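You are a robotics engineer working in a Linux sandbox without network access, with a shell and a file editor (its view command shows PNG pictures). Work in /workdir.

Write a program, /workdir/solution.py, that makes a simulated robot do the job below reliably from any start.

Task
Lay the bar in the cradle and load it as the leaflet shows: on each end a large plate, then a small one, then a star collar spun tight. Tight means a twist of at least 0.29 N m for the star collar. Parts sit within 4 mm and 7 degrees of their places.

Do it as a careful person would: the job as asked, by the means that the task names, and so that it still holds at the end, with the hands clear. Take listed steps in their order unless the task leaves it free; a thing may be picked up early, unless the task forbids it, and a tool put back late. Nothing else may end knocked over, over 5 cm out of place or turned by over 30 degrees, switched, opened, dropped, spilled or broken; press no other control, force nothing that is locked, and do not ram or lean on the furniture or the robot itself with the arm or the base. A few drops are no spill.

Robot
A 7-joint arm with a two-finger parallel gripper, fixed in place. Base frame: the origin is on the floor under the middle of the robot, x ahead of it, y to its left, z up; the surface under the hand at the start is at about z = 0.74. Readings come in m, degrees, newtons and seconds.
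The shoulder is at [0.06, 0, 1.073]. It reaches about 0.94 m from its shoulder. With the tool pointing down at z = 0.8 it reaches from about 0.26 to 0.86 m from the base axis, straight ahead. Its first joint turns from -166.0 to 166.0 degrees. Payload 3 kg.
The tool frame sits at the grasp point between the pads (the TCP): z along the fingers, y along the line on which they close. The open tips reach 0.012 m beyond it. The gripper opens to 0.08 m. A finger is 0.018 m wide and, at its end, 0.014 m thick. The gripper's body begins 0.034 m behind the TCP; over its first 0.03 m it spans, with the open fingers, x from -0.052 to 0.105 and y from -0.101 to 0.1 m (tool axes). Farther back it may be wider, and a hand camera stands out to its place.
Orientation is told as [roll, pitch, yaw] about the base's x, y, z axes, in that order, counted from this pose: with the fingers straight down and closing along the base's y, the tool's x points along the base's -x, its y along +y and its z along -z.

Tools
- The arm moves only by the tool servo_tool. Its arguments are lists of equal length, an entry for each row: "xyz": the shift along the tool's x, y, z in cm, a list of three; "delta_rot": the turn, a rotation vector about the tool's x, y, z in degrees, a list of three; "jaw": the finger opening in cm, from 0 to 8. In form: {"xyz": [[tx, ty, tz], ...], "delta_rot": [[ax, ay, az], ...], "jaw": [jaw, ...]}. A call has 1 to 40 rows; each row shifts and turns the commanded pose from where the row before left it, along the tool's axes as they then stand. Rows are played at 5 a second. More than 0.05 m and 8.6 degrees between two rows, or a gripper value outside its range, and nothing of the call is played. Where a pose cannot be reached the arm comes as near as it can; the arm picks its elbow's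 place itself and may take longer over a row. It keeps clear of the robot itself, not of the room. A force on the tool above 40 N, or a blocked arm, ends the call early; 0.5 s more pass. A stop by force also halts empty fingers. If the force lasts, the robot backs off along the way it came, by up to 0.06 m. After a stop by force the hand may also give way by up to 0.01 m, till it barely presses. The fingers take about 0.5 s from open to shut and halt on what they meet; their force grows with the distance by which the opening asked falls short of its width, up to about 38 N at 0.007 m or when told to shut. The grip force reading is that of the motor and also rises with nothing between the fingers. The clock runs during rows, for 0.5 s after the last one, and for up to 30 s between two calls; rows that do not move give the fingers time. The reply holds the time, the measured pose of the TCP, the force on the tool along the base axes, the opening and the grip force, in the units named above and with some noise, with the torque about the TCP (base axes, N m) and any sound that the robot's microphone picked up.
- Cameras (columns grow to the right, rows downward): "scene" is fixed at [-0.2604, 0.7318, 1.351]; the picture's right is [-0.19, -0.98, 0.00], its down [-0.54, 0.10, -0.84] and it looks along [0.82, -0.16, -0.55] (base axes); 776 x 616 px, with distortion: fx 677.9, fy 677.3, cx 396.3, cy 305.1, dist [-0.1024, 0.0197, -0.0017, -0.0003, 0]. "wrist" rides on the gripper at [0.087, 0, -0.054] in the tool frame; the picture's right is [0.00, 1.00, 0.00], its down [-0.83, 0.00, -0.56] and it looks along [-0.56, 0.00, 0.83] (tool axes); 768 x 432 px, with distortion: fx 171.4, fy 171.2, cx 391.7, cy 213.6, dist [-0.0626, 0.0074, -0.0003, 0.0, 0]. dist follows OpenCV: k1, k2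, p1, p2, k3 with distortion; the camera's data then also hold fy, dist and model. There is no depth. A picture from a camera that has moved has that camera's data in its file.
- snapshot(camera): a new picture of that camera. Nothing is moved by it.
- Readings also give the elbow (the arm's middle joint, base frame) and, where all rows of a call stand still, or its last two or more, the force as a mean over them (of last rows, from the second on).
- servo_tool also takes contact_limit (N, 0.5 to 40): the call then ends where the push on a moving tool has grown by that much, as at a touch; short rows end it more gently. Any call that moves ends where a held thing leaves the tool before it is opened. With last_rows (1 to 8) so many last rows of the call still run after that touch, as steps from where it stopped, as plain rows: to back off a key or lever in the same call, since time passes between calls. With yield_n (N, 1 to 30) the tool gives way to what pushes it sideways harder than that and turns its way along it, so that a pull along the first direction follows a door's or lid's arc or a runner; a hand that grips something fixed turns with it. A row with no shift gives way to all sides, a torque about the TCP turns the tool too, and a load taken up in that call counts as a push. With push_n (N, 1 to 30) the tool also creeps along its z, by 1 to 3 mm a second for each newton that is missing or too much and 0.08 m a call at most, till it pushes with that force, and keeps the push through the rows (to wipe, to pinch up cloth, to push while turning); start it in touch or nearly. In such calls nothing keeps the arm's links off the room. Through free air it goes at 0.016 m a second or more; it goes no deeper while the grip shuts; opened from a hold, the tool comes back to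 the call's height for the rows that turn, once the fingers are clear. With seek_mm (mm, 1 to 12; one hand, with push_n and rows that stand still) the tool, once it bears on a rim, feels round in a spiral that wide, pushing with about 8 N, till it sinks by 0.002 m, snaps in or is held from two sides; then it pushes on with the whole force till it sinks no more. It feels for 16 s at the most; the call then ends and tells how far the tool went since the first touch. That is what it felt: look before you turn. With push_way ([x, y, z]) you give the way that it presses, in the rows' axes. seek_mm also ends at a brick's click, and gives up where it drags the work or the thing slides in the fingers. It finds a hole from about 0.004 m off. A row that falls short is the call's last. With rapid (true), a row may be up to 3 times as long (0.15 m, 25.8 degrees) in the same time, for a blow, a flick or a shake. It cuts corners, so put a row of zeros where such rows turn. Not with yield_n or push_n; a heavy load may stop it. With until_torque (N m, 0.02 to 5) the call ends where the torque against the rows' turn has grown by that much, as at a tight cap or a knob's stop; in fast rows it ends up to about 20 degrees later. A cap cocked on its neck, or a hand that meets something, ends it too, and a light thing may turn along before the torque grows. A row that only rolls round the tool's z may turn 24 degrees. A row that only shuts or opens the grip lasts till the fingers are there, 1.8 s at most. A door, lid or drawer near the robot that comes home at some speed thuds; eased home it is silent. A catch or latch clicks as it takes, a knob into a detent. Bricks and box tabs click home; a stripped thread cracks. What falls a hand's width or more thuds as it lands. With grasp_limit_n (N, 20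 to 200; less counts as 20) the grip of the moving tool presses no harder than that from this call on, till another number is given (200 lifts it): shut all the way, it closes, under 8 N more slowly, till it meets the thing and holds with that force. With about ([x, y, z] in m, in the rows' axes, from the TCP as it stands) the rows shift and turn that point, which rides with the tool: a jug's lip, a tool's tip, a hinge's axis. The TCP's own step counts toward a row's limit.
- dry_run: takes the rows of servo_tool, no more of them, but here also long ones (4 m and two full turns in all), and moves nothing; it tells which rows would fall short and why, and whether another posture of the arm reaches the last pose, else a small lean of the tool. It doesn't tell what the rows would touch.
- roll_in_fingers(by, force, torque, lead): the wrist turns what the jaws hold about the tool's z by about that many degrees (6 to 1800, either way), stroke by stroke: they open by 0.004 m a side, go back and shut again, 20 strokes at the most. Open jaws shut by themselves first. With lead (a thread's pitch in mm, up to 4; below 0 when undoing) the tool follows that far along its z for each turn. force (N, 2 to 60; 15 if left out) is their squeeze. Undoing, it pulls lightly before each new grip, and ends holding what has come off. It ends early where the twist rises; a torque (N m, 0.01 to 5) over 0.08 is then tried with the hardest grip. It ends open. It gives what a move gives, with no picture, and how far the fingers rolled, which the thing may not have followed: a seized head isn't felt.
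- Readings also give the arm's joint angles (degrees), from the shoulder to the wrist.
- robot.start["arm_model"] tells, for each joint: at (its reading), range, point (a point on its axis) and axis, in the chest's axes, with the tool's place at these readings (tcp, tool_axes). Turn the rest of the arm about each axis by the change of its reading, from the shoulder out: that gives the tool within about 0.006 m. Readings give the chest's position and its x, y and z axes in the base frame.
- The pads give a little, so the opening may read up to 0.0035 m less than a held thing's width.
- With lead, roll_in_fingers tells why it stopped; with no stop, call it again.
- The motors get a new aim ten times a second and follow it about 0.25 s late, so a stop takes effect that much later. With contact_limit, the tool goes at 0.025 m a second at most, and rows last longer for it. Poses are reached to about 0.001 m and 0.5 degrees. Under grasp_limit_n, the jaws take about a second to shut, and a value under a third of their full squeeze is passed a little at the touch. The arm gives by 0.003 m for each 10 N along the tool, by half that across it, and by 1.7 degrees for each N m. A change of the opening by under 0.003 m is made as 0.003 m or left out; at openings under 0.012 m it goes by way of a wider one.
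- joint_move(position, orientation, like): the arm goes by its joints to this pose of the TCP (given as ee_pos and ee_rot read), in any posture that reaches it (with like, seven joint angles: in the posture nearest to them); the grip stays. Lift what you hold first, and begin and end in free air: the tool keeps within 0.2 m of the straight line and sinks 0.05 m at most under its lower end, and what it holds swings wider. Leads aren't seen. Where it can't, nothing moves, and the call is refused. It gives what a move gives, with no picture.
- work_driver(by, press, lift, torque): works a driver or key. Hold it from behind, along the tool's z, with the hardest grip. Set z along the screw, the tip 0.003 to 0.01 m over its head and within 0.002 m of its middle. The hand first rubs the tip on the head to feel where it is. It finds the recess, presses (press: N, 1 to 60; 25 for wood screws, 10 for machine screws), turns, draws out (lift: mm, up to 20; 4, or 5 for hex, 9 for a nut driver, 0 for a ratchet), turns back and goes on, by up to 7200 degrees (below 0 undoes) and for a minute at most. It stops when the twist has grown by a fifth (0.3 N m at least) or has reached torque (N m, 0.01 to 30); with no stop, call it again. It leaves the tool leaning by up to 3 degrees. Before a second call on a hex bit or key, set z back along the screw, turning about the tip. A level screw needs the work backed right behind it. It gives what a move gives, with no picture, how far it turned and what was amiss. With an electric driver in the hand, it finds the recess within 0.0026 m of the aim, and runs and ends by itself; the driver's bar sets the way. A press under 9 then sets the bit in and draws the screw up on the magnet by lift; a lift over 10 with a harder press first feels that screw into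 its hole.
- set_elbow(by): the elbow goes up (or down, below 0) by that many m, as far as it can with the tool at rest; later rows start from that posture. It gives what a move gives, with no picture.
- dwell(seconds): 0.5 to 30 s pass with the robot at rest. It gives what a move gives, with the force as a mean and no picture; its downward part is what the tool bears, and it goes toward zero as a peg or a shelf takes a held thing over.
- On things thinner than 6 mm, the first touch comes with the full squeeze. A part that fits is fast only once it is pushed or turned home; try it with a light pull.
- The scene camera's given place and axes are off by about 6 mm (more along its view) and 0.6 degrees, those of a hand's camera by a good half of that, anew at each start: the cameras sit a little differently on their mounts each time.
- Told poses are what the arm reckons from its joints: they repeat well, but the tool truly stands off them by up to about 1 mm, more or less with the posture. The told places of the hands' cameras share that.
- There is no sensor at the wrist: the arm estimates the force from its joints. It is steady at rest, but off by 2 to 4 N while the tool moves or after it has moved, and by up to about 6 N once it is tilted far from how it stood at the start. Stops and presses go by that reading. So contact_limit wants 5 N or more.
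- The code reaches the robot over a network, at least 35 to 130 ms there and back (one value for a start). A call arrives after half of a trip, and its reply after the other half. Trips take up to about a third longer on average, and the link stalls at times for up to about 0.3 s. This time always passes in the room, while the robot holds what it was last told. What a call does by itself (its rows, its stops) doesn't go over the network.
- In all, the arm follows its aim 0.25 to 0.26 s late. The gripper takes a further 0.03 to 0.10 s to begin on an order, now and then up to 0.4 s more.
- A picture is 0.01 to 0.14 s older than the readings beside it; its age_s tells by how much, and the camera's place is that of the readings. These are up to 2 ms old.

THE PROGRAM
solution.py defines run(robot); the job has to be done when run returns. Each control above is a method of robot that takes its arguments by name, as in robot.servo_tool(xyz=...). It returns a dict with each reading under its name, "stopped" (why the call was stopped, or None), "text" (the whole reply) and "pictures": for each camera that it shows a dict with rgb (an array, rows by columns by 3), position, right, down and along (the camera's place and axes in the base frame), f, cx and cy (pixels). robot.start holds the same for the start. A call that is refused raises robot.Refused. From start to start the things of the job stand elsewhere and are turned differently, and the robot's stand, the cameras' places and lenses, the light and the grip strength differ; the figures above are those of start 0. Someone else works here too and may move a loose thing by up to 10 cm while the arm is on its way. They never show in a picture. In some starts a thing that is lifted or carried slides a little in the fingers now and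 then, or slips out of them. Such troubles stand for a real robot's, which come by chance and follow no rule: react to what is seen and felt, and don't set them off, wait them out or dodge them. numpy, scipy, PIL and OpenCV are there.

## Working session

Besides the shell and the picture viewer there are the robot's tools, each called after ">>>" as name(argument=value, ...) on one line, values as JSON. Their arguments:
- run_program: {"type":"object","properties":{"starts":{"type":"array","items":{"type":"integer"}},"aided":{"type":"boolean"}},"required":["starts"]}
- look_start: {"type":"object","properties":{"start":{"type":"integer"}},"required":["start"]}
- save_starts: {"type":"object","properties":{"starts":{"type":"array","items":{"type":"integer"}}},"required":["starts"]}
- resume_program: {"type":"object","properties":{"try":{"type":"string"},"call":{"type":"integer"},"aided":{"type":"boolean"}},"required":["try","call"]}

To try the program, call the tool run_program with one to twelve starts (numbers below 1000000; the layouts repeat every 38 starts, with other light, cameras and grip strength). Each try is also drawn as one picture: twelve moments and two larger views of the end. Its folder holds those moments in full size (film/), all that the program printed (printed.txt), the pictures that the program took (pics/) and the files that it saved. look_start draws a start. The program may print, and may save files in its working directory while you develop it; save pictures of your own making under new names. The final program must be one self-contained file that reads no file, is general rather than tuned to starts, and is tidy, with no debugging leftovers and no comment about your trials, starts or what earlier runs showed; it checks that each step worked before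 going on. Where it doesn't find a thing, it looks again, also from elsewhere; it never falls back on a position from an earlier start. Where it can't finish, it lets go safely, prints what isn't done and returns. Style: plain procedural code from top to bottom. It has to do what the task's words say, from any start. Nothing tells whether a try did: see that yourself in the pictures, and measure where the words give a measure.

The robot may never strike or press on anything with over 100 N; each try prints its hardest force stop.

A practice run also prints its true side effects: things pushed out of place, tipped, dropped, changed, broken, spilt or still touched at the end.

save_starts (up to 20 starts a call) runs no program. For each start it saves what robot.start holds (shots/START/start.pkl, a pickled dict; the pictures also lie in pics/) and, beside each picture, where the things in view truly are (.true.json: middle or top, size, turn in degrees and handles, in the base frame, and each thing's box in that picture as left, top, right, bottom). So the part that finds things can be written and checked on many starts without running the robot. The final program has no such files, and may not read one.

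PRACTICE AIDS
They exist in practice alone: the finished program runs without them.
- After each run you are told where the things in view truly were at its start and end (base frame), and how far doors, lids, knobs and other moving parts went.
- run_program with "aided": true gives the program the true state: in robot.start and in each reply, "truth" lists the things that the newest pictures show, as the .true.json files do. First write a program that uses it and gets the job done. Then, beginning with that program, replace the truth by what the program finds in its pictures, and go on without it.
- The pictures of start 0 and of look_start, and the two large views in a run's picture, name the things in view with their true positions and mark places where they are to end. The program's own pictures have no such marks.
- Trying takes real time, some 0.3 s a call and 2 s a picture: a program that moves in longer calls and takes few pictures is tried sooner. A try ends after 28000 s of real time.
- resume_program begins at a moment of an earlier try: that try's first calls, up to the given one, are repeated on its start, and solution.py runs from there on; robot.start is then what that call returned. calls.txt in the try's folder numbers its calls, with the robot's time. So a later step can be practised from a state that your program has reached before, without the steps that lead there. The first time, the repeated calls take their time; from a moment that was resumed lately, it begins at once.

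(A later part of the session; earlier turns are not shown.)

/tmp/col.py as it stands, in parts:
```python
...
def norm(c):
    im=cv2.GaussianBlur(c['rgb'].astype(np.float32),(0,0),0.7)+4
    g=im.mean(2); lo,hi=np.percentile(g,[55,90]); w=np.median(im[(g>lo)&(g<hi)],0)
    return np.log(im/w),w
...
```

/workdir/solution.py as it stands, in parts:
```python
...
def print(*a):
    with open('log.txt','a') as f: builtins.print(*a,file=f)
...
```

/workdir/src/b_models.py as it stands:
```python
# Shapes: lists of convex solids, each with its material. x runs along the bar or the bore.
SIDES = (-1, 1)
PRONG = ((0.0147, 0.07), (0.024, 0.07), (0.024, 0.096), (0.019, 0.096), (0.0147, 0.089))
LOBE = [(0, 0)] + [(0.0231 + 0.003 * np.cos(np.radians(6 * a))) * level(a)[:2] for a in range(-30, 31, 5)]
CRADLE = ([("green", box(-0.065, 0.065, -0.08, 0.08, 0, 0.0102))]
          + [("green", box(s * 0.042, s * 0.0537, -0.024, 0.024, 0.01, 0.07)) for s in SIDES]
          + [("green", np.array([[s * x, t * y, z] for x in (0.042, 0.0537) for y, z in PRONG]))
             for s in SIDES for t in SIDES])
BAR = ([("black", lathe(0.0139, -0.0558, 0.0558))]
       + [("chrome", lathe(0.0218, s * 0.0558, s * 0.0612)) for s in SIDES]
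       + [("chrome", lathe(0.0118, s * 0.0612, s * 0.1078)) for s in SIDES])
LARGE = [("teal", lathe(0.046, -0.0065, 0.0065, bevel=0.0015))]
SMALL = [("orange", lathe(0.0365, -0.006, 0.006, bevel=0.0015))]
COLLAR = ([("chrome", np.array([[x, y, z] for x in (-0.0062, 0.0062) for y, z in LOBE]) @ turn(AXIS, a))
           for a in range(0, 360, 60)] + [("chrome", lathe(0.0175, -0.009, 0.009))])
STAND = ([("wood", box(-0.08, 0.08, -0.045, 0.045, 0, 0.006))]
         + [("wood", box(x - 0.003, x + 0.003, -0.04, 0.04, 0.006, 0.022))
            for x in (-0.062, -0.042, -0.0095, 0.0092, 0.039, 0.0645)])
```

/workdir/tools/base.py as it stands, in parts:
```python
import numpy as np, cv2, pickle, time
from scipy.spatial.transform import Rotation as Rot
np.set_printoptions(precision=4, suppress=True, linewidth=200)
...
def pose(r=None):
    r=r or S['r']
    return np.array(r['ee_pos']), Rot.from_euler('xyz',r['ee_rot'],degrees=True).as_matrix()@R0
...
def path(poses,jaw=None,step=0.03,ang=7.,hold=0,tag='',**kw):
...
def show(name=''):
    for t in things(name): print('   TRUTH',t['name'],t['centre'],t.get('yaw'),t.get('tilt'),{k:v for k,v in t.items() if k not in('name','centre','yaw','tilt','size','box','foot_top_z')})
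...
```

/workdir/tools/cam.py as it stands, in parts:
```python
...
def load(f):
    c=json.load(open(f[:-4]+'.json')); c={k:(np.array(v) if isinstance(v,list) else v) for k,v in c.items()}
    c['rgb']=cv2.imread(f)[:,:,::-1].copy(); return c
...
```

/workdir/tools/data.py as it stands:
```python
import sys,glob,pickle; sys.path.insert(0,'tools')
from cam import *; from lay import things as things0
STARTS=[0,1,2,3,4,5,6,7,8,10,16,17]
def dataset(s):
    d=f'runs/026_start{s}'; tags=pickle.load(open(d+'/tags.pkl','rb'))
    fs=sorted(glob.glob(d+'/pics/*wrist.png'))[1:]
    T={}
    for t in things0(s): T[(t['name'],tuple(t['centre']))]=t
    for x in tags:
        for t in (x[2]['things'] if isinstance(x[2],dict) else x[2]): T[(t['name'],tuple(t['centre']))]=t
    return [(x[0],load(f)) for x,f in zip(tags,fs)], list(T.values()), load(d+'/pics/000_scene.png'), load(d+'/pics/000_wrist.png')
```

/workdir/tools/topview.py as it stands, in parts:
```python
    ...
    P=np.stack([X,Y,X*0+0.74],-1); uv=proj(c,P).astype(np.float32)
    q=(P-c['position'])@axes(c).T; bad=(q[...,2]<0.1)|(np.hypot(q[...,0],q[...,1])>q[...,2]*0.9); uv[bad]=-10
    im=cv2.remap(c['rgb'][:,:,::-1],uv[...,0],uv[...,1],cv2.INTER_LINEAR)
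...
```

```bash
cd /workdir && grep '##' runs/025_start37/log.txt | cut -c1-170; tail -20 runs/025_start37/printed.txt; cat runs/030_start37/printed.txt | tail; grep -n "spanner\|0.828" -l runs/*/solution.py; python - <<'E'
import pickle
t=pickle.load(open('/workdir/runs/030_start37/tags.pkl','rb'))[-1][3]
print(t)
E
```

```text
   ## w0.062 tq 0.08 Fz -0.3 Fax -0.3 Flat -1.0 ax 0.3 lat 15.1 z -0.3 w 0.0616 0.1 bar [0.8, 0.85] col [0.8, 0.85] sm [0.782, 0.866] lg [0.771, 0.877]
   ## w0.058 tq 0.09 Fz 0.2 Fax -0.1 Flat -3.3 ax 0.1 lat 14.6 z -0.6 w 0.058 1.2 bar [0.8, 0.85] col [0.8, 0.85] sm [0.782, 0.866] lg [0.771, 0.877]
   ## w0.055 tq -0.04 Fz 0.5 Fax 0.4 Flat -4.0 ax 0.1 lat 13.1 z -0.8 w 0.0556 2.2 bar [0.8, 0.85] col [0.8, 0.85] sm [0.782, 0.866] lg [0.771, 0.877]
   ## w0.052 tq 0.08 Fz 0.7 Fax 1.1 Flat -7.7 ax 0.1 lat 12.1 z -0.9 w 0.053 4.1 bar [0.8, 0.85] col [0.8, 0.85] sm [0.782, 0.866] lg [0.771, 0.877]
   ## w0.049 tq 0.06 Fz 0.5 Fax 1.0 Flat -11.5 ax 0.0 lat 11.5 z -1.0 w 0.0512 5.9 bar [0.8, 0.85] col [0.8, 0.85] sm [0.782, 0.866] lg [0.771, 0.877]
   ## w0.046 tq 0.18 Fz 1.3 Fax 2.0 Flat -16.0 ax 0.1 lat 10.2 z -1.1 w 0.0489 7.3 bar [0.8, 0.85] col [0.8, 0.85] sm [0.782, 0.866] lg [0.771, 0.877]
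   ## diff at tq 0.08 Fz -1.0 Fax -0.3 Flat 0.0 ax 93.8 lat -6.9 z 6.5 w 0.0785 0.1 bar [0.8, 0.85] col [0.8, 0.85] sm [0.782, 0.866] lg [0.771, 0.877]
   ## diff shut tq 0.20 Fz -0.4 Fax -0.9 Flat -1.8 ax 94.3 lat -7.0 z 6.9 w 0.0627 28.9 bar [0.8, 0.85] col [0.8, 0.85] sm [0.784, 0.866] lg [0.771, 0.876]
   ## push2 tq 0.21 Fz 3.4 Fax -1.0 Flat -3.1 ax 94.3 lat -7.0 z 6.8 w 0.0627 29.5 bar [0.8, 0.85] col [0.8, 0.85] sm [0.784, 0.866] lg [0.771, 0.876]
   ## push4 tq 0.18 Fz 5.5 Fax 0.1 Flat -2.5 ax 94.2 lat -7.1 z 6.1 w 0.0627 29.0 bar [0.8, 0.85] col [0.801, 0.849] sm [0.785, 0.865] lg [0.772, 0.876]
   ## push6 tq 0.03 Fz 8.8 Fax 0.1 Flat -2.3 ax 94.4 lat -7.0 z 5.3 w 0.0624 28.8 bar [0.8, 0.85] col [0.8, 0.849] sm [0.786, 0.864] lg [0.772, 0.876]
   ## push8 tq 0.00 Fz 10.9 Fax 0.4 Flat -3.0 ax 94.3 lat -7.0 z 4.6 w 0.0624 29.2 bar [0.8, 0.85] col [0.8, 0.85] sm [0.786, 0.864] lg [0.772, 0.876]
   ## push10 tq 0.00 Fz 14.1 Fax 0.9 Flat -4.0 ax 94.4 lat -6.9 z 4.0 w 0.0624 28.8 bar [0.8, 0.85] col [0.799, 0.85] sm [0.786, 0.864] lg [0.772, 0.875]
   ## push12 tq 0.00 Fz 15.8 Fax -0.2 Flat -2.4 ax 94.5 lat -6.9 z 3.5 w 0.0621 28.9 bar [0.8, 0.849] col [0.799, 0.851] sm [0.786, 0.864] lg [0.773, 0.875]
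   ## push14 tq -0.01 Fz 17.9 Fax 0.3 Flat -2.4 ax 94.5 lat -6.9 z 2.9 w 0.0621 28.6 bar [0.8, 0.849] col [0.798, 0.851] sm [0.787, 0.863] lg [0.773, 0.875]
   ## push16 tq 0.35 Fz 12.7 Fax 1.0 Flat 0.5 ax 95.0 lat -6.0 z -1.6 w 0.0616 29.2 bar [0.8, 0.85] col [0.796, 0.853] sm [0.786, 0.864] lg [0.772, 0.876]
   ## push18 tq 0.34 Fz 14.6 Fax 1.6 Flat -1.3 ax 95.0 lat -6.0 z -1.8 w 0.0616 28.9 bar [0.8, 0.85] col [0.796, 0.853] sm [0.786, 0.864] lg [0.772, 0.876]
   ## push20 tq 0.28 Fz 11.1 Fax 0.8 Flat 3.5 ax 95.2 lat -5.9 z -5.9 w 0.0598 29.3 bar [0.799, 0.85] col [0.794, 0.856] sm [0.785, 0.865] lg [0.771, 0.877]
   ## up tq -0.03 Fz -0.6 Fax -0.5 Flat 0.1 ax 103.9 lat -18.5 z 57.5 w 0.0777 0.1 bar [0.8, 0.85] col [0.794, 0.856] sm [0.785, 0.865] lg [0.771, 0.877]
   ## diff at tq 0.21 Fz -0.8 Fax 0.9 Flat -0.7 ax 93.5 lat -5.7 z 7.7 w 0.0777 0.1 bar [0.8, 0.85] col [0.794, 0.856] sm [0.785, 0.865] lg [0.771, 0.877]
   ## diff shut tq 0.20 Fz 1.1 Fax 0.4 Flat -3.6 ax 94.3 lat -6.2 z 8.9 w 0.0595 28.8 bar [0.798, 0.851] col [0.793, 0.857] sm [0.783, 0.867] lg [0.769, 0.879]
   ## push2 tq 0.18 Fz 5.4 Fax 0.2 Flat -5.8 ax 94.3 lat -6.1 z 8.9 w 0.0595 29.1 bar [0.798, 0.851] col [0.793, 0.857] sm [0.783, 0.867] lg [0.769, 0.879]
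   ## push4 tq 0.13 Fz 8.6 Fax 0.6 Flat -2.8 ax 94.3 lat -6.2 z 8.9 w 0.0595 28.8 bar [0.799, 0.851] col [0.793, 0.857] sm [0.783, 0.867] lg [0.769, 0.879]
   ## push6 tq 0.19 Fz 12.2 Fax -1.0 Flat -2.3 ax 94.3 lat -6.2 z 8.8 w 0.0595 28.7 bar [0.799, 0.851] col [0.793, 0.857] sm [0.783, 0.867] lg [0.769, 0.879]
   ## push8 tq 0.18 Fz 16.3 Fax -1.2 Flat -3.9 ax 94.3 lat -6.2 z 8.8 w 0.0595 28.9 bar [0.799, 0.851] col [0.793, 0.857] sm [0.783, 0.867] lg [0.769, 0.879]
   ## push10 tq 0.32 Fz 19.2 Fax -1.7 Flat -2.2 ax 94.4 lat -6.4 z 8.6 w 0.0595 28.6 bar [0.799, 0.851] col [0.793, 0.857] sm [0.783, 0.866] lg [0.769, 0.879]
   ## push12 tq 0.27 Fz 22.9 Fax -1.2 Flat -2.2 ax 94.7 lat -6.4 z 7.7 w 0.0595 29.2 bar [0.799, 0.851] col [0.793, 0.857] sm [0.783, 0.867] lg [0.769, 0.879]
   ## push14 tq 0.33 Fz 25.1 Fax 0.0 Flat -1.8 ax 94.8 lat -6.3 z 7.3 w 0.0595 29.2 bar [0.799, 0.851] col [0.793, 0.857] sm [0.783, 0.867] lg [0.769, 0.879]
   ## push16 tq 0.49 Fz 26.4 Fax 0.5 Flat 0.2 ax 94.7 lat -6.0 z 7.3 w 0.0595 29.1 bar [0.799, 0.851] col [0.793, 0.857] sm [0.783, 0.867] lg [0.769, 0.879]
   ## push18 tq 0.48 Fz 28.6 Fax 1.7 Flat -0.6 ax 95.0 lat -5.7 z 6.2 w 0.0598 28.8 bar [0.798, 0.852] col [0.793, 0.857] sm [0.783, 0.867] lg [0.769, 0.879]
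   ## up tq -0.09 Fz 0.5 Fax -0.9 Flat 0.0 ax 103.3 lat -5.7 z 59.3 w 0.0777 0.1 bar [0.799, 0.85] col [0.794, 0.856] sm [0.785, 0.865] lg [0.771, 0.877]
   ## diff at tq 0.03 Fz -0.7 Fax 0.0 Flat 0.3 ax 93.5 lat -5.2 z 7.7 w 0.0777 0.0 bar [0.799, 0.85] col [0.794, 0.856] sm [0.785, 0.865] lg [0.771, 0.877]
   ## diff shut tq 0.28 Fz 2.2 Fax 0.6 Flat -5.0 ax 94.1 lat -5.9 z 9.0 w 0.0598 29.0 bar [0.798, 0.851] col [0.793, 0.857] sm [0.783, 0.867] lg [0.769, 0.879]
   ## push2 tq 0.28 Fz 5.9 Fax -0.7 Flat -4.4 ax 94.1 lat -5.9 z 9.0 w 0.0598 28.3 bar [0.799, 0.851] col [0.793, 0.857] sm [0.783, 0.867] lg [0.769, 0.879]
   ## push4 tq 0.31 Fz 9.3 Fax 0.5 Flat -4.5 ax 94.2 lat -5.9 z 8.9 w 0.0598 29.2 bar [0.799, 0.851] col [0.793, 0.857] sm [0.783, 0.867] lg [0.769, 0.879]
   ## push6 tq 0.35 Fz 12.7 Fax -0.7 Flat -4.1 ax 94.1 lat -6.0 z 8.9 w 0.0598 29.0 bar [0.799, 0.851] col [0.793, 0.857] sm [0.783, 0.867] lg [0.769, 0.879]
   ## push8 tq 0.36 Fz 16.7 Fax -0.8 Flat -5.8 ax 94.1 lat -6.0 z 8.9 w 0.0598 29.1 bar [0.799, 0.851] col [0.793, 0.857] sm [0.783, 0.867] lg [0.769, 0.879]
   ## push10 tq 0.43 Fz 20.2 Fax -1.1 Flat -3.9 ax 94.1 lat -6.2 z 8.7 w 0.0598 29.0 bar [0.799, 0.851] col [0.793, 0.857] sm [0.784, 0.866] lg [0.769, 0.878]
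   ## push12 tq 0.44 Fz 24.3 Fax -1.3 Flat -5.2 ax 94.2 lat -6.2 z 8.6 w 0.0598 29.5 bar [0.799, 0.851] col [0.793, 0.857] sm [0.784, 0.866] lg [0.77, 0.878]
   ## push14 tq 0.50 Fz 28.0 Fax -2.7 Flat -4.2 ax 94.3 lat -6.3 z 8.5 w 0.0598 29.0 bar [0.799, 0.851] col [0.793, 0.856] sm [0.784, 0.866] lg [0.77, 0.878]
   ## up tq 0.18 Fz -0.3 Fax -0.8 Flat -0.5 ax 103.8 lat -5.8 z 59.1 w 0.0777 0.0 bar [0.8, 0.85] col [0.794, 0.856] sm [0.785, 0.865] lg [0.771, 0.877]
   ## diff at tq 0.04 Fz 0.8 Fax 0.3 Flat -0.6 ax 93.6 lat -3.5 z 8.9 w 0.0777 0.0 bar [0.8, 0.85] col [0.794, 0.856] sm [0.785, 0.865] lg [0.771, 0.877]
   ## diff shut tq 0.11 Fz 0.5 Fax 1.8 Flat -0.6 ax 93.9 lat -3.8 z 9.1 w 0.0627 29.1 bar [0.8, 0.85] col [0.794, 0.856] sm [0.785, 0.865] lg [0.771, 0.876]
   ## push2 tq 0.12 Fz 3.3 Fax 1.9 Flat 2.2 ax 94.0 lat -4.0 z 9.3 w 0.0627 29.2 bar [0.8, 0.85] col [0.794, 0.856] sm [0.785, 0.864] lg [0.772, 0.876]
   ## push4 tq 0.08 Fz 7.4 Fax 1.8 Flat 0.8 ax 94.0 lat -4.0 z 9.3 w 0.0627 28.9 bar [0.8, 0.85] col [0.794, 0.856] sm [0.785, 0.864] lg [0.772, 0.876]
   ## push6 tq 0.07 Fz 10.4 Fax 1.9 Flat 3.5 ax 94.0 lat -4.1 z 9.3 w 0.0627 28.9 bar [0.8, 0.85] col [0.794, 0.856] sm [0.785, 0.864] lg [0.772, 0.876]
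   ## push8 tq 0.12 Fz 13.1 Fax 0.9 Flat 4.3 ax 94.3 lat -4.3 z 9.1 w 0.0627 29.1 bar [0.8, 0.85] col [0.794, 0.856] sm [0.785, 0.864] lg [0.772, 0.876]
   ## push10 tq 0.08 Fz 15.8 Fax 1.4 Flat 4.8 ax 94.4 lat -4.3 z 8.3 w 0.0624 29.0 bar [0.8, 0.85] col [0.794, 0.856] sm [0.785, 0.864] lg [0.772, 0.876]
   ## push12 tq 0.01 Fz 17.6 Fax 0.8 Flat 8.5 ax 94.5 lat -4.5 z 7.9 w 0.0624 29.0 bar [0.8, 0.85] col [0.794, 0.856] sm [0.785, 0.864] lg [0.772, 0.876]
   ## push14 tq -0.11 Fz 20.9 Fax 2.3 Flat 8.2 ax 94.6 lat -4.7 z 7.0 w 0.0627 28.9 bar [0.8, 0.85] col [0.794, 0.856] sm [0.786, 0.864] lg [0.772, 0.876]
   ## push16 tq -0.03 Fz 23.4 Fax 1.8 Flat 10.0 ax 94.6 lat -4.8 z 6.7 w 0.0629 28.7 bar [0.8, 0.85] col [0.794, 0.856] sm [0.786, 0.864] lg [0.772, 0.876]
   ## push18 tq 0.17 Fz 13.9 Fax 3.9 Flat 11.0 ax 96.6 lat -6.8 z -0.9 w 0.0621 29.0 bar [0.8, 0.85] col [0.794, 0.856] sm [0.785, 0.865] lg [0.771, 0.877]
   ## push20 tq 0.24 Fz 14.3 Fax 4.4 Flat 11.1 ax 96.6 lat -6.8 z -1.1 w 0.0621 29.5 bar [0.8, 0.85] col [0.794, 0.856] sm [0.785, 0.865] lg [0.771, 0.877]
   ## push22 tq 0.40 Fz 16.9 Fax 4.3 Flat 12.8 ax 96.6 lat -6.8 z -1.4 w 0.0621 28.8 bar [0.799, 0.85] col [0.793, 0.856] sm [0.785, 0.865] lg [0.771, 0.877]
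   ## up tq 0.13 Fz 0.4 Fax 0.3 Flat -1.3 ax 104.1 lat 4.7 z 60.2 w 0.078 0.2 bar [0.799, 0.85] col [0.793, 0.856] sm [0.784, 0.865] lg [0.77, 0.877]
[{'name': 'dumbbell cradle', 'centre': [0.416, 0.558, 0.788], 'size': [0.13, 0.16, 0.097], 'yaw': -44.0, 'tilt': 0, 'foot_top_z': [0.74, 0.837]}, {'name': 'dumbbell bar', 'centre': [0.415, 0.559, 0.825], 'size': [0.044, 0.044, 0.216], 'yaw': -134.0, 'tilt': 90, 'foot_top_z': [0.8, 0.85]}, {'name': 'large weight plate', 'centre': [0.367, 0.606, 0.824], 'size': [0.092, 0.092, 0.013], 'yaw': 46.0, 'tilt': 90, 'foot_top_z': [0.768, 0.879]}, {'name': 'large weight plate', 'centre': [0.463, 0.512, 0.824], 'size': [0.092, 0.092, 0.013], 'yaw': -134.0, 'tilt': 90, 'foot_top_z': [0.771, 0.877]}, {'name': 'small weight plate', 'centre': [0.472, 0.503, 0.824], 'size': [0.073, 0.073, 0.012], 'yaw': -134.0, 'tilt': 90, 'foot_top_z': [0.782, 0.866]}, {'name': 'star collar', 'centre': [0.347, 0.625, 0.825], 'size': [0.048, 0.051, 0.018], 'yaw': -134.0, 'tilt': 90, 'foot_top_z': [0.798, 0.852]}, {'name': 'star collar', 'centre': [0.483, 0.493, 0.825], 'size': [0.048, 0.051, 0.018], 'yaw': 46.0, 'tilt': 90, 'foot_top_z': [0.8, 0.85]}, {'name': 'plate stand', 'centre': [0.583, 0.414, 0.751], 'size': [0.16, 0.09, 0.022], 'yaw': -57.0, 'tilt': 0, 'foot_top_z': [0.74, 0.762]}, {'name': 'leaflet', 'centre': [0.575, 0.697, 0.873], 'size': [0.42, 0.193, 0.265], 'yaw': -43.0, 'tilt': 0, 'foot_top_z': [0.74, 1.005]}, {'name': 'plate stand', 'centre': [0.164, 0.658, 0.751], 'size': [0.16, 0.09, 0.022], 'yaw': -37.0, 'tilt': 0, 'foot_top_z': [0.74, 0.762]}]
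```

```bash
cd /workdir && cat > src/a_head.py <<'E'
"""Lay the dumbbell bar in its cradle, load the plates and spin the star collars tight."""
from types import SimpleNamespace

import cv2
import numpy as np
from scipy.ndimage import map_coordinates
from scipy.spatial.transform import Rotation

AXIS, ACROSS, UP = np.eye(3)
SIDES = (-1, 1)
TOOL_DOWN = np.diag([-1.0, 1.0, -1.0])
SHOULDER = np.array([0.06, 0.0, 1.073])
TABLE = 0.74
BAR_HEIGHT = 0.8245
HOVER = 0.895


class Trouble(Exception):
    """A step did not work."""


# ---------------------------------------------------------------- geometry

def unit(v):
    return np.asarray(v, float) / np.linalg.norm(v)


def rotation(degrees):
    return Rotation.from_rotvec(degrees, degrees=True).as_matrix()


def turn(axis, degrees):
    return rotation(unit(axis) * degrees)


def swing(a, b):
    """The smallest turn from direction a to direction b, as a rotation vector in degrees."""
    axis = np.cross(a, b)
    size = np.linalg.norm(axis)
    return axis / max(size, 1e-9) * np.degrees(np.arctan2(size, a @ b))


def level(degrees):
    return np.array([np.cos(np.radians(degrees)), np.sin(np.radians(degrees)), 0.0])


def heading(v):
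    return np.degrees(np.arctan2(v[1], v[0]))


def wrap(degrees, period=360):
    return (degrees + period / 2) % period - period / 2


def bearing(p):
    return heading(p - SHOULDER)


def reach(p):
    return np.linalg.norm((p - SHOULDER)[..., :2], axis=-1)


def at_height(p, z):
    return np.array([p[0], p[1], z])


def pointing_down(yaw):
    """The tool's attitude with the fingers down and the camera looking toward this heading."""
    return turn(UP, yaw) @ TOOL_DOWN


def box(x0, x1, y0, y1, z0, z1):
    return np.array([[x, y, z] for x in (x0, x1) for y in (y0, y1) for z in (z0, z1)])


def lathe(radius, x0, x1, bevel=0.0):
    rings = [(x0, radius - bevel), (x1, radius - bevel)] + [(x0 + bevel, radius), (x1 - bevel, radius)] * (bevel > 0)
    return np.array([[x, *(r * level(a)[:2])] for x, r in rings for a in np.arange(0, 360, 7.5)])


def placed(solids, p, R=np.eye(3)):
    return [(material, p + corners @ R.T) for material, corners in solids]


E
python - <<'E'
s=open('/workdir/src/b_models.py').read()
s=s.replace('SIDES = (-1, 1)\n','')
s=s.replace("# Shapes: lists of convex solids, each with its material. x runs along the bar or the bore.","# ---------------------------------------------------------------- shapes\n# A shape is a list of convex solids, each with its material. Its x runs along the bar or the bore.\n")
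s+='''HAND = [box(-0.02, 0.02, -0.1, 0.1, -0.05, -0.034), box(-0.032, 0.032, -0.1, 0.1, -0.1, -0.05),
        box(0.02, 0.105, -0.03, 0.03, -0.1, -0.034), box(-0.055, 0.055, -0.055, 0.055, -0.27, -0.064)]
PADS = np.array([[-0.0006, s * 0.0455, 0.0026] for s in SIDES])
HEADINGS = [turn(UP, a) for a in range(0, 360, 10)]
'''
open('/workdir/src/b_models.py','w').write(s)
E
cat > src/c_vision.py <<'E'


# ---------------------------------------------------------------- seeing

def ramp(x, zero, one):
    return np.clip((x - zero) / (one - zero), 0, 1)


def make_view(picture, shift=np.zeros(3)):
    """A picture with its camera, moved by shift along its own axes, and a map of each material's colour."""
    rgb = picture["rgb"].astype(np.float32) + 4
    grey = rgb.mean(2)
    low, high = np.percentile(grey, [55, 90])
    rgb /= np.median(rgb[(grey >= low) & (grey <= high)], 0)
    log = np.log(cv2.GaussianBlur(rgb, (0, 0), 0.9))
    red, blue, light = log[..., 0] - log[..., 1], log[..., 2] - log[..., 1], log[..., 1]
    neutral = ramp(blue, -0.13, -0.07) * ramp(red, 0.11, 0.06)
    maps = {
        "teal": ramp(red, -0.2, -0.32),
        "orange": ramp(red, 0.26, 0.36),
        "green": ramp(red, -0.05, -0.1) * ramp(red, -0.32, -0.22) * ramp(light, -0.1, -0.25),
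        "black": ramp(light, -0.55, -0.8) * ramp(red, -0.12, -0.07) * neutral,
        "wood": ramp(blue, -0.07, -0.13) * ramp(red, 0.36, 0.26) * ramp(light, -0.25, -0.45),
    }
    axes = np.array([picture["right"], picture["down"], picture["along"]])
    return {"eye": np.array(picture["position"]) + shift @ axes, "axes": axes, "picture": picture, "maps": maps,
            "rgb": cv2.GaussianBlur(rgb, (0, 0), 0.6), "last_row": 325 if picture["f"] < 400 else grey.shape[0],
            "fingers": []}


def project(view, points):
    lens = view["picture"]
    q = (points - view["eye"]) @ view["axes"].T
    depth = np.maximum(q[..., 2], 1e-3)
    x, y = q[..., 0] / depth, q[..., 1] / depth
    k1, k2, p1, p2, k3 = lens["dist"]
    r2 = x * x + y * y
    gain = 1 + r2 * (k1 + r2 * (k2 + r2 * k3))
    pixels = np.stack([lens["f"] * (x * gain + 2 * p1 * x * y + p2 * (r2 + 2 * x * x)) + lens["cx"],
                       lens["fy"] * (y * gain + p1 * (r2 + 2 * y * y) + 2 * p2 * x * y) + lens["cy"]], -1)
    return np.where((r2 < 7)[..., None], pixels, -1.0)


def in_view(view, pixels):
    return (pixels > 1).all(-1) & (pixels < [view["rgb"].shape[1] - 2, view["last_row"] - 2]).all(-1)


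def sample(image, pixels):
    return map_coordinates(image, [pixels[..., 1], pixels[..., 0]], order=1, mode="nearest")


def camera_shift(pictures, p, R):
    """How far the wrist camera is off its told place, from where the open pads show. p, R: the last tool pose."""
    grey = np.max([g / np.median(g) for g in (picture["rgb"].mean(2) for picture in pictures)], 0)
    seen = []
    for left in (260, 395):
        part = cv2.GaussianBlur(grey, (0, 0), 0.6)[240:325, left:left + 135]
        square = np.ones((5, 5))
        dark = cv2.morphologyEx((part < 0.62).astype(np.uint8), cv2.MORPH_OPEN, square)
        count, labels, stats, _ = cv2.connectedComponentsWithStats(dark)
        if count < 2:
            raise Trouble("the finger pads do not show")
        pad = labels == 1 + stats[1:, cv2.CC_STAT_AREA].argmax()
        black, white = np.median(part[pad]), np.maximum(cv2.dilate(part, square), 0.7)
        weight = cv2.dilate(pad.astype(np.uint8), square) * ramp((part - black) / (white - black), 0.7, 0.3)
        rows, columns = np.indices(part.shape)
        seen += [left + np.average(columns, weights=weight), 240 + np.average(rows, weights=weight)]
    view = make_view(pictures[-1])
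    return least_squares(lambda shift: project(view, p + PADS @ R.T - shift @ view["axes"]).ravel() - seen,
                         np.zeros(3), x_scale=1e-3).x


def silhouettes(view, solids):
    """For each solid in front of the camera: its material, rim corners, their flat image, and its distance."""
    found = []
    for material, corners in solids:
        q = (corners - view["eye"]) @ view["axes"].T
        if q[:, 2].min() > 0.01:
            flat = view["picture"]["f"] * q[:, :2] / q[:, 2:]
            ring = cv2.convexHull(flat.astype(np.float32), returnPoints=False).ravel()
            ring = np.append(ring, ring[0])
            found.append((material, corners[ring], flat[ring], np.linalg.norm(q.mean(0))))
    return found


def outline(view, solids, others=()):
    """Points on the visible rim of the solids, with their pixel normals, material by material."""
    own = silhouettes(view, solids)
    covers = own + silhouettes(view, list(others) + view["fingers"])
    found = []
    for material, corners, flat, _ in own:
        run = np.append(0, np.cumsum(np.linalg.norm(np.diff(flat, axis=0), axis=1)))
        marks = np.linspace(0, run[-1], int(np.clip(run[-1] / 2.5, 12, 150)), endpoint=False) + 0.3
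        points, ahead = (np.stack([np.interp(m, run, c) for c in corners.T], 1) for m in (marks, marks + 0.05))
        q = (points - view["eye"]) @ view["axes"].T
        spots = view["picture"]["f"] * q[:, :2] / q[:, 2:]
        pixels = project(view, points)
        keep = in_view(view, pixels) & (points[:, 2] > TABLE + 0.004)
        low, high = flat.min(0), flat.max(0)
        for other, _, rim, distance in covers:
            if rim is not flat and (rim.min(0) < high).all() and (rim.max(0) > low).all():
                side = np.diff(rim, axis=0)
                inward = np.stack([-side[:, 1], side[:, 0]], 1) / (np.linalg.norm(side, axis=1)[:, None] + 1e-9)
                covered = (spots @ inward.T - (rim[:-1] * inward).sum(1)).min(1) > -1.0
                keep &= ~(covered & ((other == material) | (distance < np.linalg.norm(q, axis=1))))
        tangent = project(view, ahead) - pixels
        normal = np.stack([tangent[:, 1], -tangent[:, 0]], 1) / (np.linalg.norm(tangent, axis=1)[:, None] + 1e-12)
        found.append((material, points[keep], normal[keep]))
    return found


def edge_offsets(view, material, pixels, normals, span):
    """How far along each normal the material's edge lies, and how clear that edge is."""
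    steps = np.arange(-span - 3, span + 3.01, 0.5)
    line = pixels[:, None] + steps[None, :, None] * normals[:, None]
    colour = np.stack([sample(view["rgb"][..., k], line) for k in range(3)], -1)
    slope = np.linalg.norm(colour[:, 7:-5] - colour[:, 5:-7], axis=-1)
    clear = np.zeros_like(slope)
    clear[:, 1:-1] = (slope[:, 1:-1] >= slope[:, :-2]) & (slope[:, 1:-1] > slope[:, 2:])
    clear *= ramp(slope, 0.015, 0.08)
    if material in view["maps"]:
        member = sample(view["maps"][material], line)
        clear *= np.maximum(member[:, :-12], member[:, 2:-10]) * (1 - 0.8 * member[:, 12:])
    best = (clear * (0.2 + slope) * np.exp(-0.7 * (steps[6:-6] / span) ** 2)).argmax(1).clip(1, slope.shape[1] - 2)
    a, b, c = (slope[np.arange(len(best)), best + k] for k in (-1, 0, 1))
    fine = np.clip(0.25 * (a - c) / np.minimum(a - 2 * b + c, -1e-6), -0.25, 0.25)
    return steps[6:-6][best] + fine, clear[np.arange(len(best)), best]


def fit(views, shape, p, R, freedom, others=(), spans=(10, 8, 6, 4, 3, 2, 2)):
    """Move a shape onto the edges in the views. Gives the share of its rim that was seen there, and its pose.

    freedom is the doubt in the first guess along (mm) and about (degrees) the shape's own axes."""
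    scale = np.array(freedom, float) * np.repeat([0.001, np.pi / 180], 3)
    state, share = np.zeros(6), 0.0
    for span in spans:
        slopes, errors, weights = [np.zeros((0, 6))], [[]], [[]]
        for view in views:
            for material, points, normals in outline(view, placed(shape, p, R), others):
                pixels = project(view, points)
                offset, clear = edge_offsets(view, material, pixels, normals, span)
                moves = list(R.T) + [np.cross(axis, points - p) for axis in R.T]
                slopes.append(np.stack([((project(view, points + 1e-5 * m) - pixels) * normals).sum(1) / 1e-5
                                        for m in moves], 1) * scale)
                errors.append(offset)
                weights.append(clear)
        slopes, errors, weights = (np.concatenate(x) for x in (slopes, errors, weights))
        if len(errors) < 10:
            return 0.0, p, R
        step = np.zeros(6)
        for spread in np.geomspace(span, 0.25 * span, 6):
            w = weights / (1 + ((errors - slopes @ step) / spread) ** 2) ** 2
            step = np.linalg.solve(slopes.T @ (slopes * w[:, None]) + 4 * np.eye(6),
                                   slopes.T @ (w * errors) - 4 * state)
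        state += step
        p, R = p + R @ (step * scale)[:3], R @ Rotation.from_rotvec((step * scale)[3:]).as_matrix()
        share = np.mean((weights > 0.25) & (abs(errors - slopes @ step) < 1.0))
    return share, p, R


def contrast(view, shape, spots, R):
    """For each spot: the sum over the shape's rim of its colour just inside less just outside, and the count."""
    middle = spots.mean(0)
    margin = max(2.0, 0.005 * view["picture"]["f"] / np.linalg.norm(middle - view["eye"]))
    total, count = np.zeros(len(spots)), 0
    for material, points, normals in outline(view, placed(shape, middle, R)):
        if material in view["maps"]:
            pixels = project(view, spots[:, None] + points[::3] - middle)
            inside, outside = (sample(view["maps"][material], pixels + s * margin * normals[::3]) for s in SIDES)
            total, count = total + (inside - outside).sum(1), count + pixels.shape[1]
    return total, count


def search(views, shape, centre, radius, attitudes, count=4):
    """The likeliest poses of a shape about a centre and at its height, by colour alone, best first."""
    size = np.ptp(shape[0][1], axis=0).max()
    steps = np.arange(-radius - size, radius + size, 0.006)
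    grid = centre + np.stack(np.meshgrid(steps, steps, [0.0]), -1)[:, :, 0]
    pixels = [project(view, grid) for view in views]
    seen = np.array([in_view(view, px) for view, px in zip(views, pixels)])
    colour = np.array([sample(view["maps"][shape[0][0]], px) for view, px in zip(views, pixels)])
    agreed = ((colour * seen).sum(0) / np.maximum(seen.sum(0), min(2, len(views)))) ** 2
    rough = cv2.GaussianBlur(agreed, (0, 0), 2.5) - cv2.GaussianBlur(agreed, (0, 0), size / 0.012)
    rough[(np.linalg.norm(grid - centre, axis=-1) > radius) | (reach(grid) > 0.93)] = -1
    found = []
    for _ in range(count):
        distance = np.linalg.norm(grid - grid.reshape(-1, 3)[rough.argmax()], axis=-1)
        spots, scores = grid[distance < 0.5 * size], []
        for R in attitudes:
            totals, counts = zip(*(contrast(view, shape, spots, R) for view in views))
            scores.append(sum(totals) / max(sum(counts), 15))
        k, n = np.unravel_index(np.argmax(scores), np.shape(scores))
        rough[(distance < 0.4 * size) | (np.linalg.norm(grid - spots[n], axis=-1) < 0.7 * size)] = -1
        found.append((scores[k][n], spots[n], attitudes[k]))
    found.sort(key=lambda f: -f[0])
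    return [f for i, f in enumerate(found) if all(np.linalg.norm(f[1] - g[1]) > 0.7 * size for g in found[:i])]


def find(views, shape, centre, radius, attitudes=HEADINGS, count=4):
    """Poses of a shape that stands on the table, found by colour and borne out by its edges, best first."""
    found = [fit(views, shape, p, R, (6, 6, 0.01, 0.01, 0.01, 6), spans=(6, 5, 4, 3, 2, 2))
             for score, p, R in search(views, shape, centre, radius, attitudes, count) if score > 0.2]
    return sorted((f for f in found if f[0] > 0.35), key=lambda f: -f[0])
E
rm src/d_search.py
sed -i 's/^from scipy.spatial.transform/from scipy.optimize import least_squares\nfrom scipy.spatial.transform/' src/a_head.py
cat > tools/vis.py <<'E'
import sys; sys.path.insert(0,'tools')
from data import *
for f in ('a_head','b_models','c_vision'): exec(open(f'src/{f}.py').read())
def tool_of(c):
    A=np.array([c['right'],c['down'],c['along']]); M=np.array([[0,1,0],[-0.82692,0,-0.56232],[-0.56232,0,0.82692]])
    R=A.T@M; return c['position']-R@np.array([0.0866,0,-0.0533]),R
def draw(view,solids,im=None,sc=4,col=(0,0,255),others=()):
    if im is None: im=cv2.resize(view['picture']['rgb'][:,:,::-1],None,fx=sc,fy=sc,interpolation=cv2.INTER_CUBIC)
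    allp=[]
    for m,l,n in outline(view,solids,others):
        for u in project(view,l):
            cv2.circle(im,tuple(np.round((u+.5)*sc-.5).astype(int)),1,col,-1); allp.append((u+.5)*sc)
    return im,np.array(allp)
def crop(im,pts,size=600,pad=40):
    if not len(pts): pts=np.array([[0,0],im.shape[1::-1]])
    lo=np.maximum(pts.min(0)-pad,0).astype(int); hi=(pts.max(0)+pad).astype(int)
    c=im[lo[1]:hi[1],lo[0]:hi[0]]; s=size/max(c.shape[:2]); c=cv2.resize(c,None,fx=s,fy=s,interpolation=cv2.INTER_AREA if s<1 else cv2.INTER_LINEAR)
    o=np.zeros((size,size,3),np.uint8); o[:min(size,c.shape[0]),:min(size,c.shape[1])]=c[:size,:size]; return o
def sheet(ims,cols,f='out/m.png'):
    ims=list(ims)
    while len(ims)%cols: ims.append(ims[0]*0)
    cv2.imwrite(f,np.vstack([np.hstack(ims[r:r+cols]) for r in range(0,len(ims),cols)]))
def true_pose(t):
    p=np.array(t['centre'],float); n=t['name']
    if 'cradle' in n: return CRADLE,at_height(p,0.74),turn(UP,t['yaw'])
    if 'stand' in n: return STAND,at_height(p,0.74),turn(UP,t['yaw'])
    return {'bar':BAR,'large':LARGE,'small':SMALL,'collar':COLLAR}[[k for k in ('bar','large','small','collar') if k in n][0]],p,turn(UP,t['yaw']+90)
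def calibrated(s):
    V,T,sc,w0=dataset(s); P=[w0]+[c for t,c in V[:3]]; m=camera_shift(P,*tool_of(P[-1]))
    return [(t,make_view(c,m)) for t,c in V],T,m
E
cat > /tmp/s2.py <<'E'
exec(open('tools/vis.py').read())
import time
FULL=LARGE+placed(SMALL,np.array([0.052,0,-0.01]))+placed(STAND,np.array([0.052,0,-0.054]))
for s in STARTS:
    V,T,m=calibrated(s); print(s,m)
    W=[v for t,v in V[:3]]
    c=np.array([t for t in T if 'cradle' in t['name']][0]['centre'])
    for name,model,z,H,r in (('cradle',CRADLE,TABLE,HEADINGS[:18],0.1),('bar',BAR,0.762,HEADINGS[:18],0.35),('large',FULL,0.794,HEADINGS,0.5)):
        t0=time.time(); F=find(W,model,at_height(c,z),r,H); o=f'   {name}'
        for sh,p2,R2 in F:
            t=min([t for t in T if name in t['name']],key=lambda t:np.linalg.norm((t['centre']-p2)[:2])); _,pt,Rt=true_pose(t)
            o+=f" | {np.linalg.norm((p2-pt)[:2])*1e3:4.1f} {(heading(R2[:,0])-heading(Rt[:,0])+90)%180-90:4.1f} sh {sh:.2f} {R2[:2,0]@(p2-c)[:2]>0}"
        print(o,round(time.time()-t0,1),end='')
    print()
E
python /tmp/s2.py
```

```text
0 [0.0005 0.0018 0.0001]
   cradle |  6.8  0.2 sh 0.69 False 0.8   bar |  6.9 -0.0 sh 0.56 False 0.6   large |  8.7 -0.2 sh 0.66 True |  6.8 -1.5 sh 0.48 True 2.4
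1 [ 0.0023 -0.0001  0.0024]
   cradle |  2.9  0.0 sh 0.86 True 0.8   bar |  1.2  0.3 sh 0.74 False | 377.7  4.9 sh 0.39 False 0.7   large |  1.5 -1.6 sh 0.80 True |  1.7 -2.6 sh 0.61 True 2.3
2 [-0.0008  0.0026 -0.0039]
   cradle |  4.1 -0.9 sh 0.79 True 0.8   bar |  2.3 -0.1 sh 0.62 True 0.6   large |  5.5 -2.5 sh 0.69 True |  8.3 -3.1 sh 0.69 True 2.2
3 [-0.0006 -0.0007  0.0056]
   cradle |  3.7  0.1 sh 0.77 True 0.7   bar |  3.8 -0.0 sh 0.76 False 0.6   large |  4.9 -1.7 sh 0.82 True |  3.2 -0.8 sh 0.53 True 2.0
4 [-0.0007  0.0021 -0.0006]
   cradle |  2.9  0.0 sh 0.81 False 0.6   bar |  0.5 -0.1 sh 0.79 True 0.6   large |  1.1 -1.6 sh 0.84 True |  2.7 -0.4 sh 0.55 True 2.0
5 [ 0.0026 -0.0007  0.0041]
   cradle |  2.1 -0.5 sh 0.76 False 0.8   bar |  1.0 -0.9 sh 0.71 True 0.6   large |  1.6  1.1 sh 0.74 True |  4.7 -2.7 sh 0.63 True 2.1
6 [-0.0001  0.0015  0.0059]
   cradle |  1.6  0.2 sh 0.80 True 0.8   bar |  1.0  0.1 sh 0.73 False 0.6   large |  2.0 -2.0 sh 0.76 True |  1.8 -1.7 sh 0.72 True 2.5
7 [ 0.0002 -0.0033 -0.0008]
   cradle |  1.1 -0.2 sh 0.79 True 0.9   bar |  1.0  0.7 sh 0.68 False | 395.4 -0.7 sh 0.37 False 0.8   large |  1.2  0.8 sh 0.78 True |  1.9 -1.6 sh 0.77 True 2.5
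8 [-0.0007  0.0023  0.0041]
   cradle |  4.1 -0.8 sh 0.77 False 0.8   bar |  3.4 -0.7 sh 0.78 True | 373.8 -3.5 sh 0.41 False 0.7   large |  7.1  0.1 sh 0.74 True |  2.1 -5.6 sh 0.59 True 2.5
10 [0.0026 0.0035 0.0009]
   cradle |  1.8 -0.0 sh 0.88 False 1.2   bar |  1.6  0.4 sh 0.79 False 0.6   large |  2.9 -0.6 sh 0.81 True |  2.4  0.4 sh 0.77 True 2.2
16 [0.0007 0.0009 0.0032]
   cradle |  6.2  0.1 sh 0.81 True 1.0   bar |  4.8 -0.1 sh 0.61 False | 394.8 11.1 sh 0.35 False 0.9   large |  3.8 -0.8 sh 0.73 True |  6.7  0.5 sh 0.65 True 2.4
17 [-0.002   0.0012  0.0006]
   cradle |  1.9  1.7 sh 0.76 True 0.8   bar |  1.6  0.3 sh 0.80 True 0.6   large |  1.2  0.6 sh 0.85 True |  1.3 -0.9 sh 0.78 True 3.3
```

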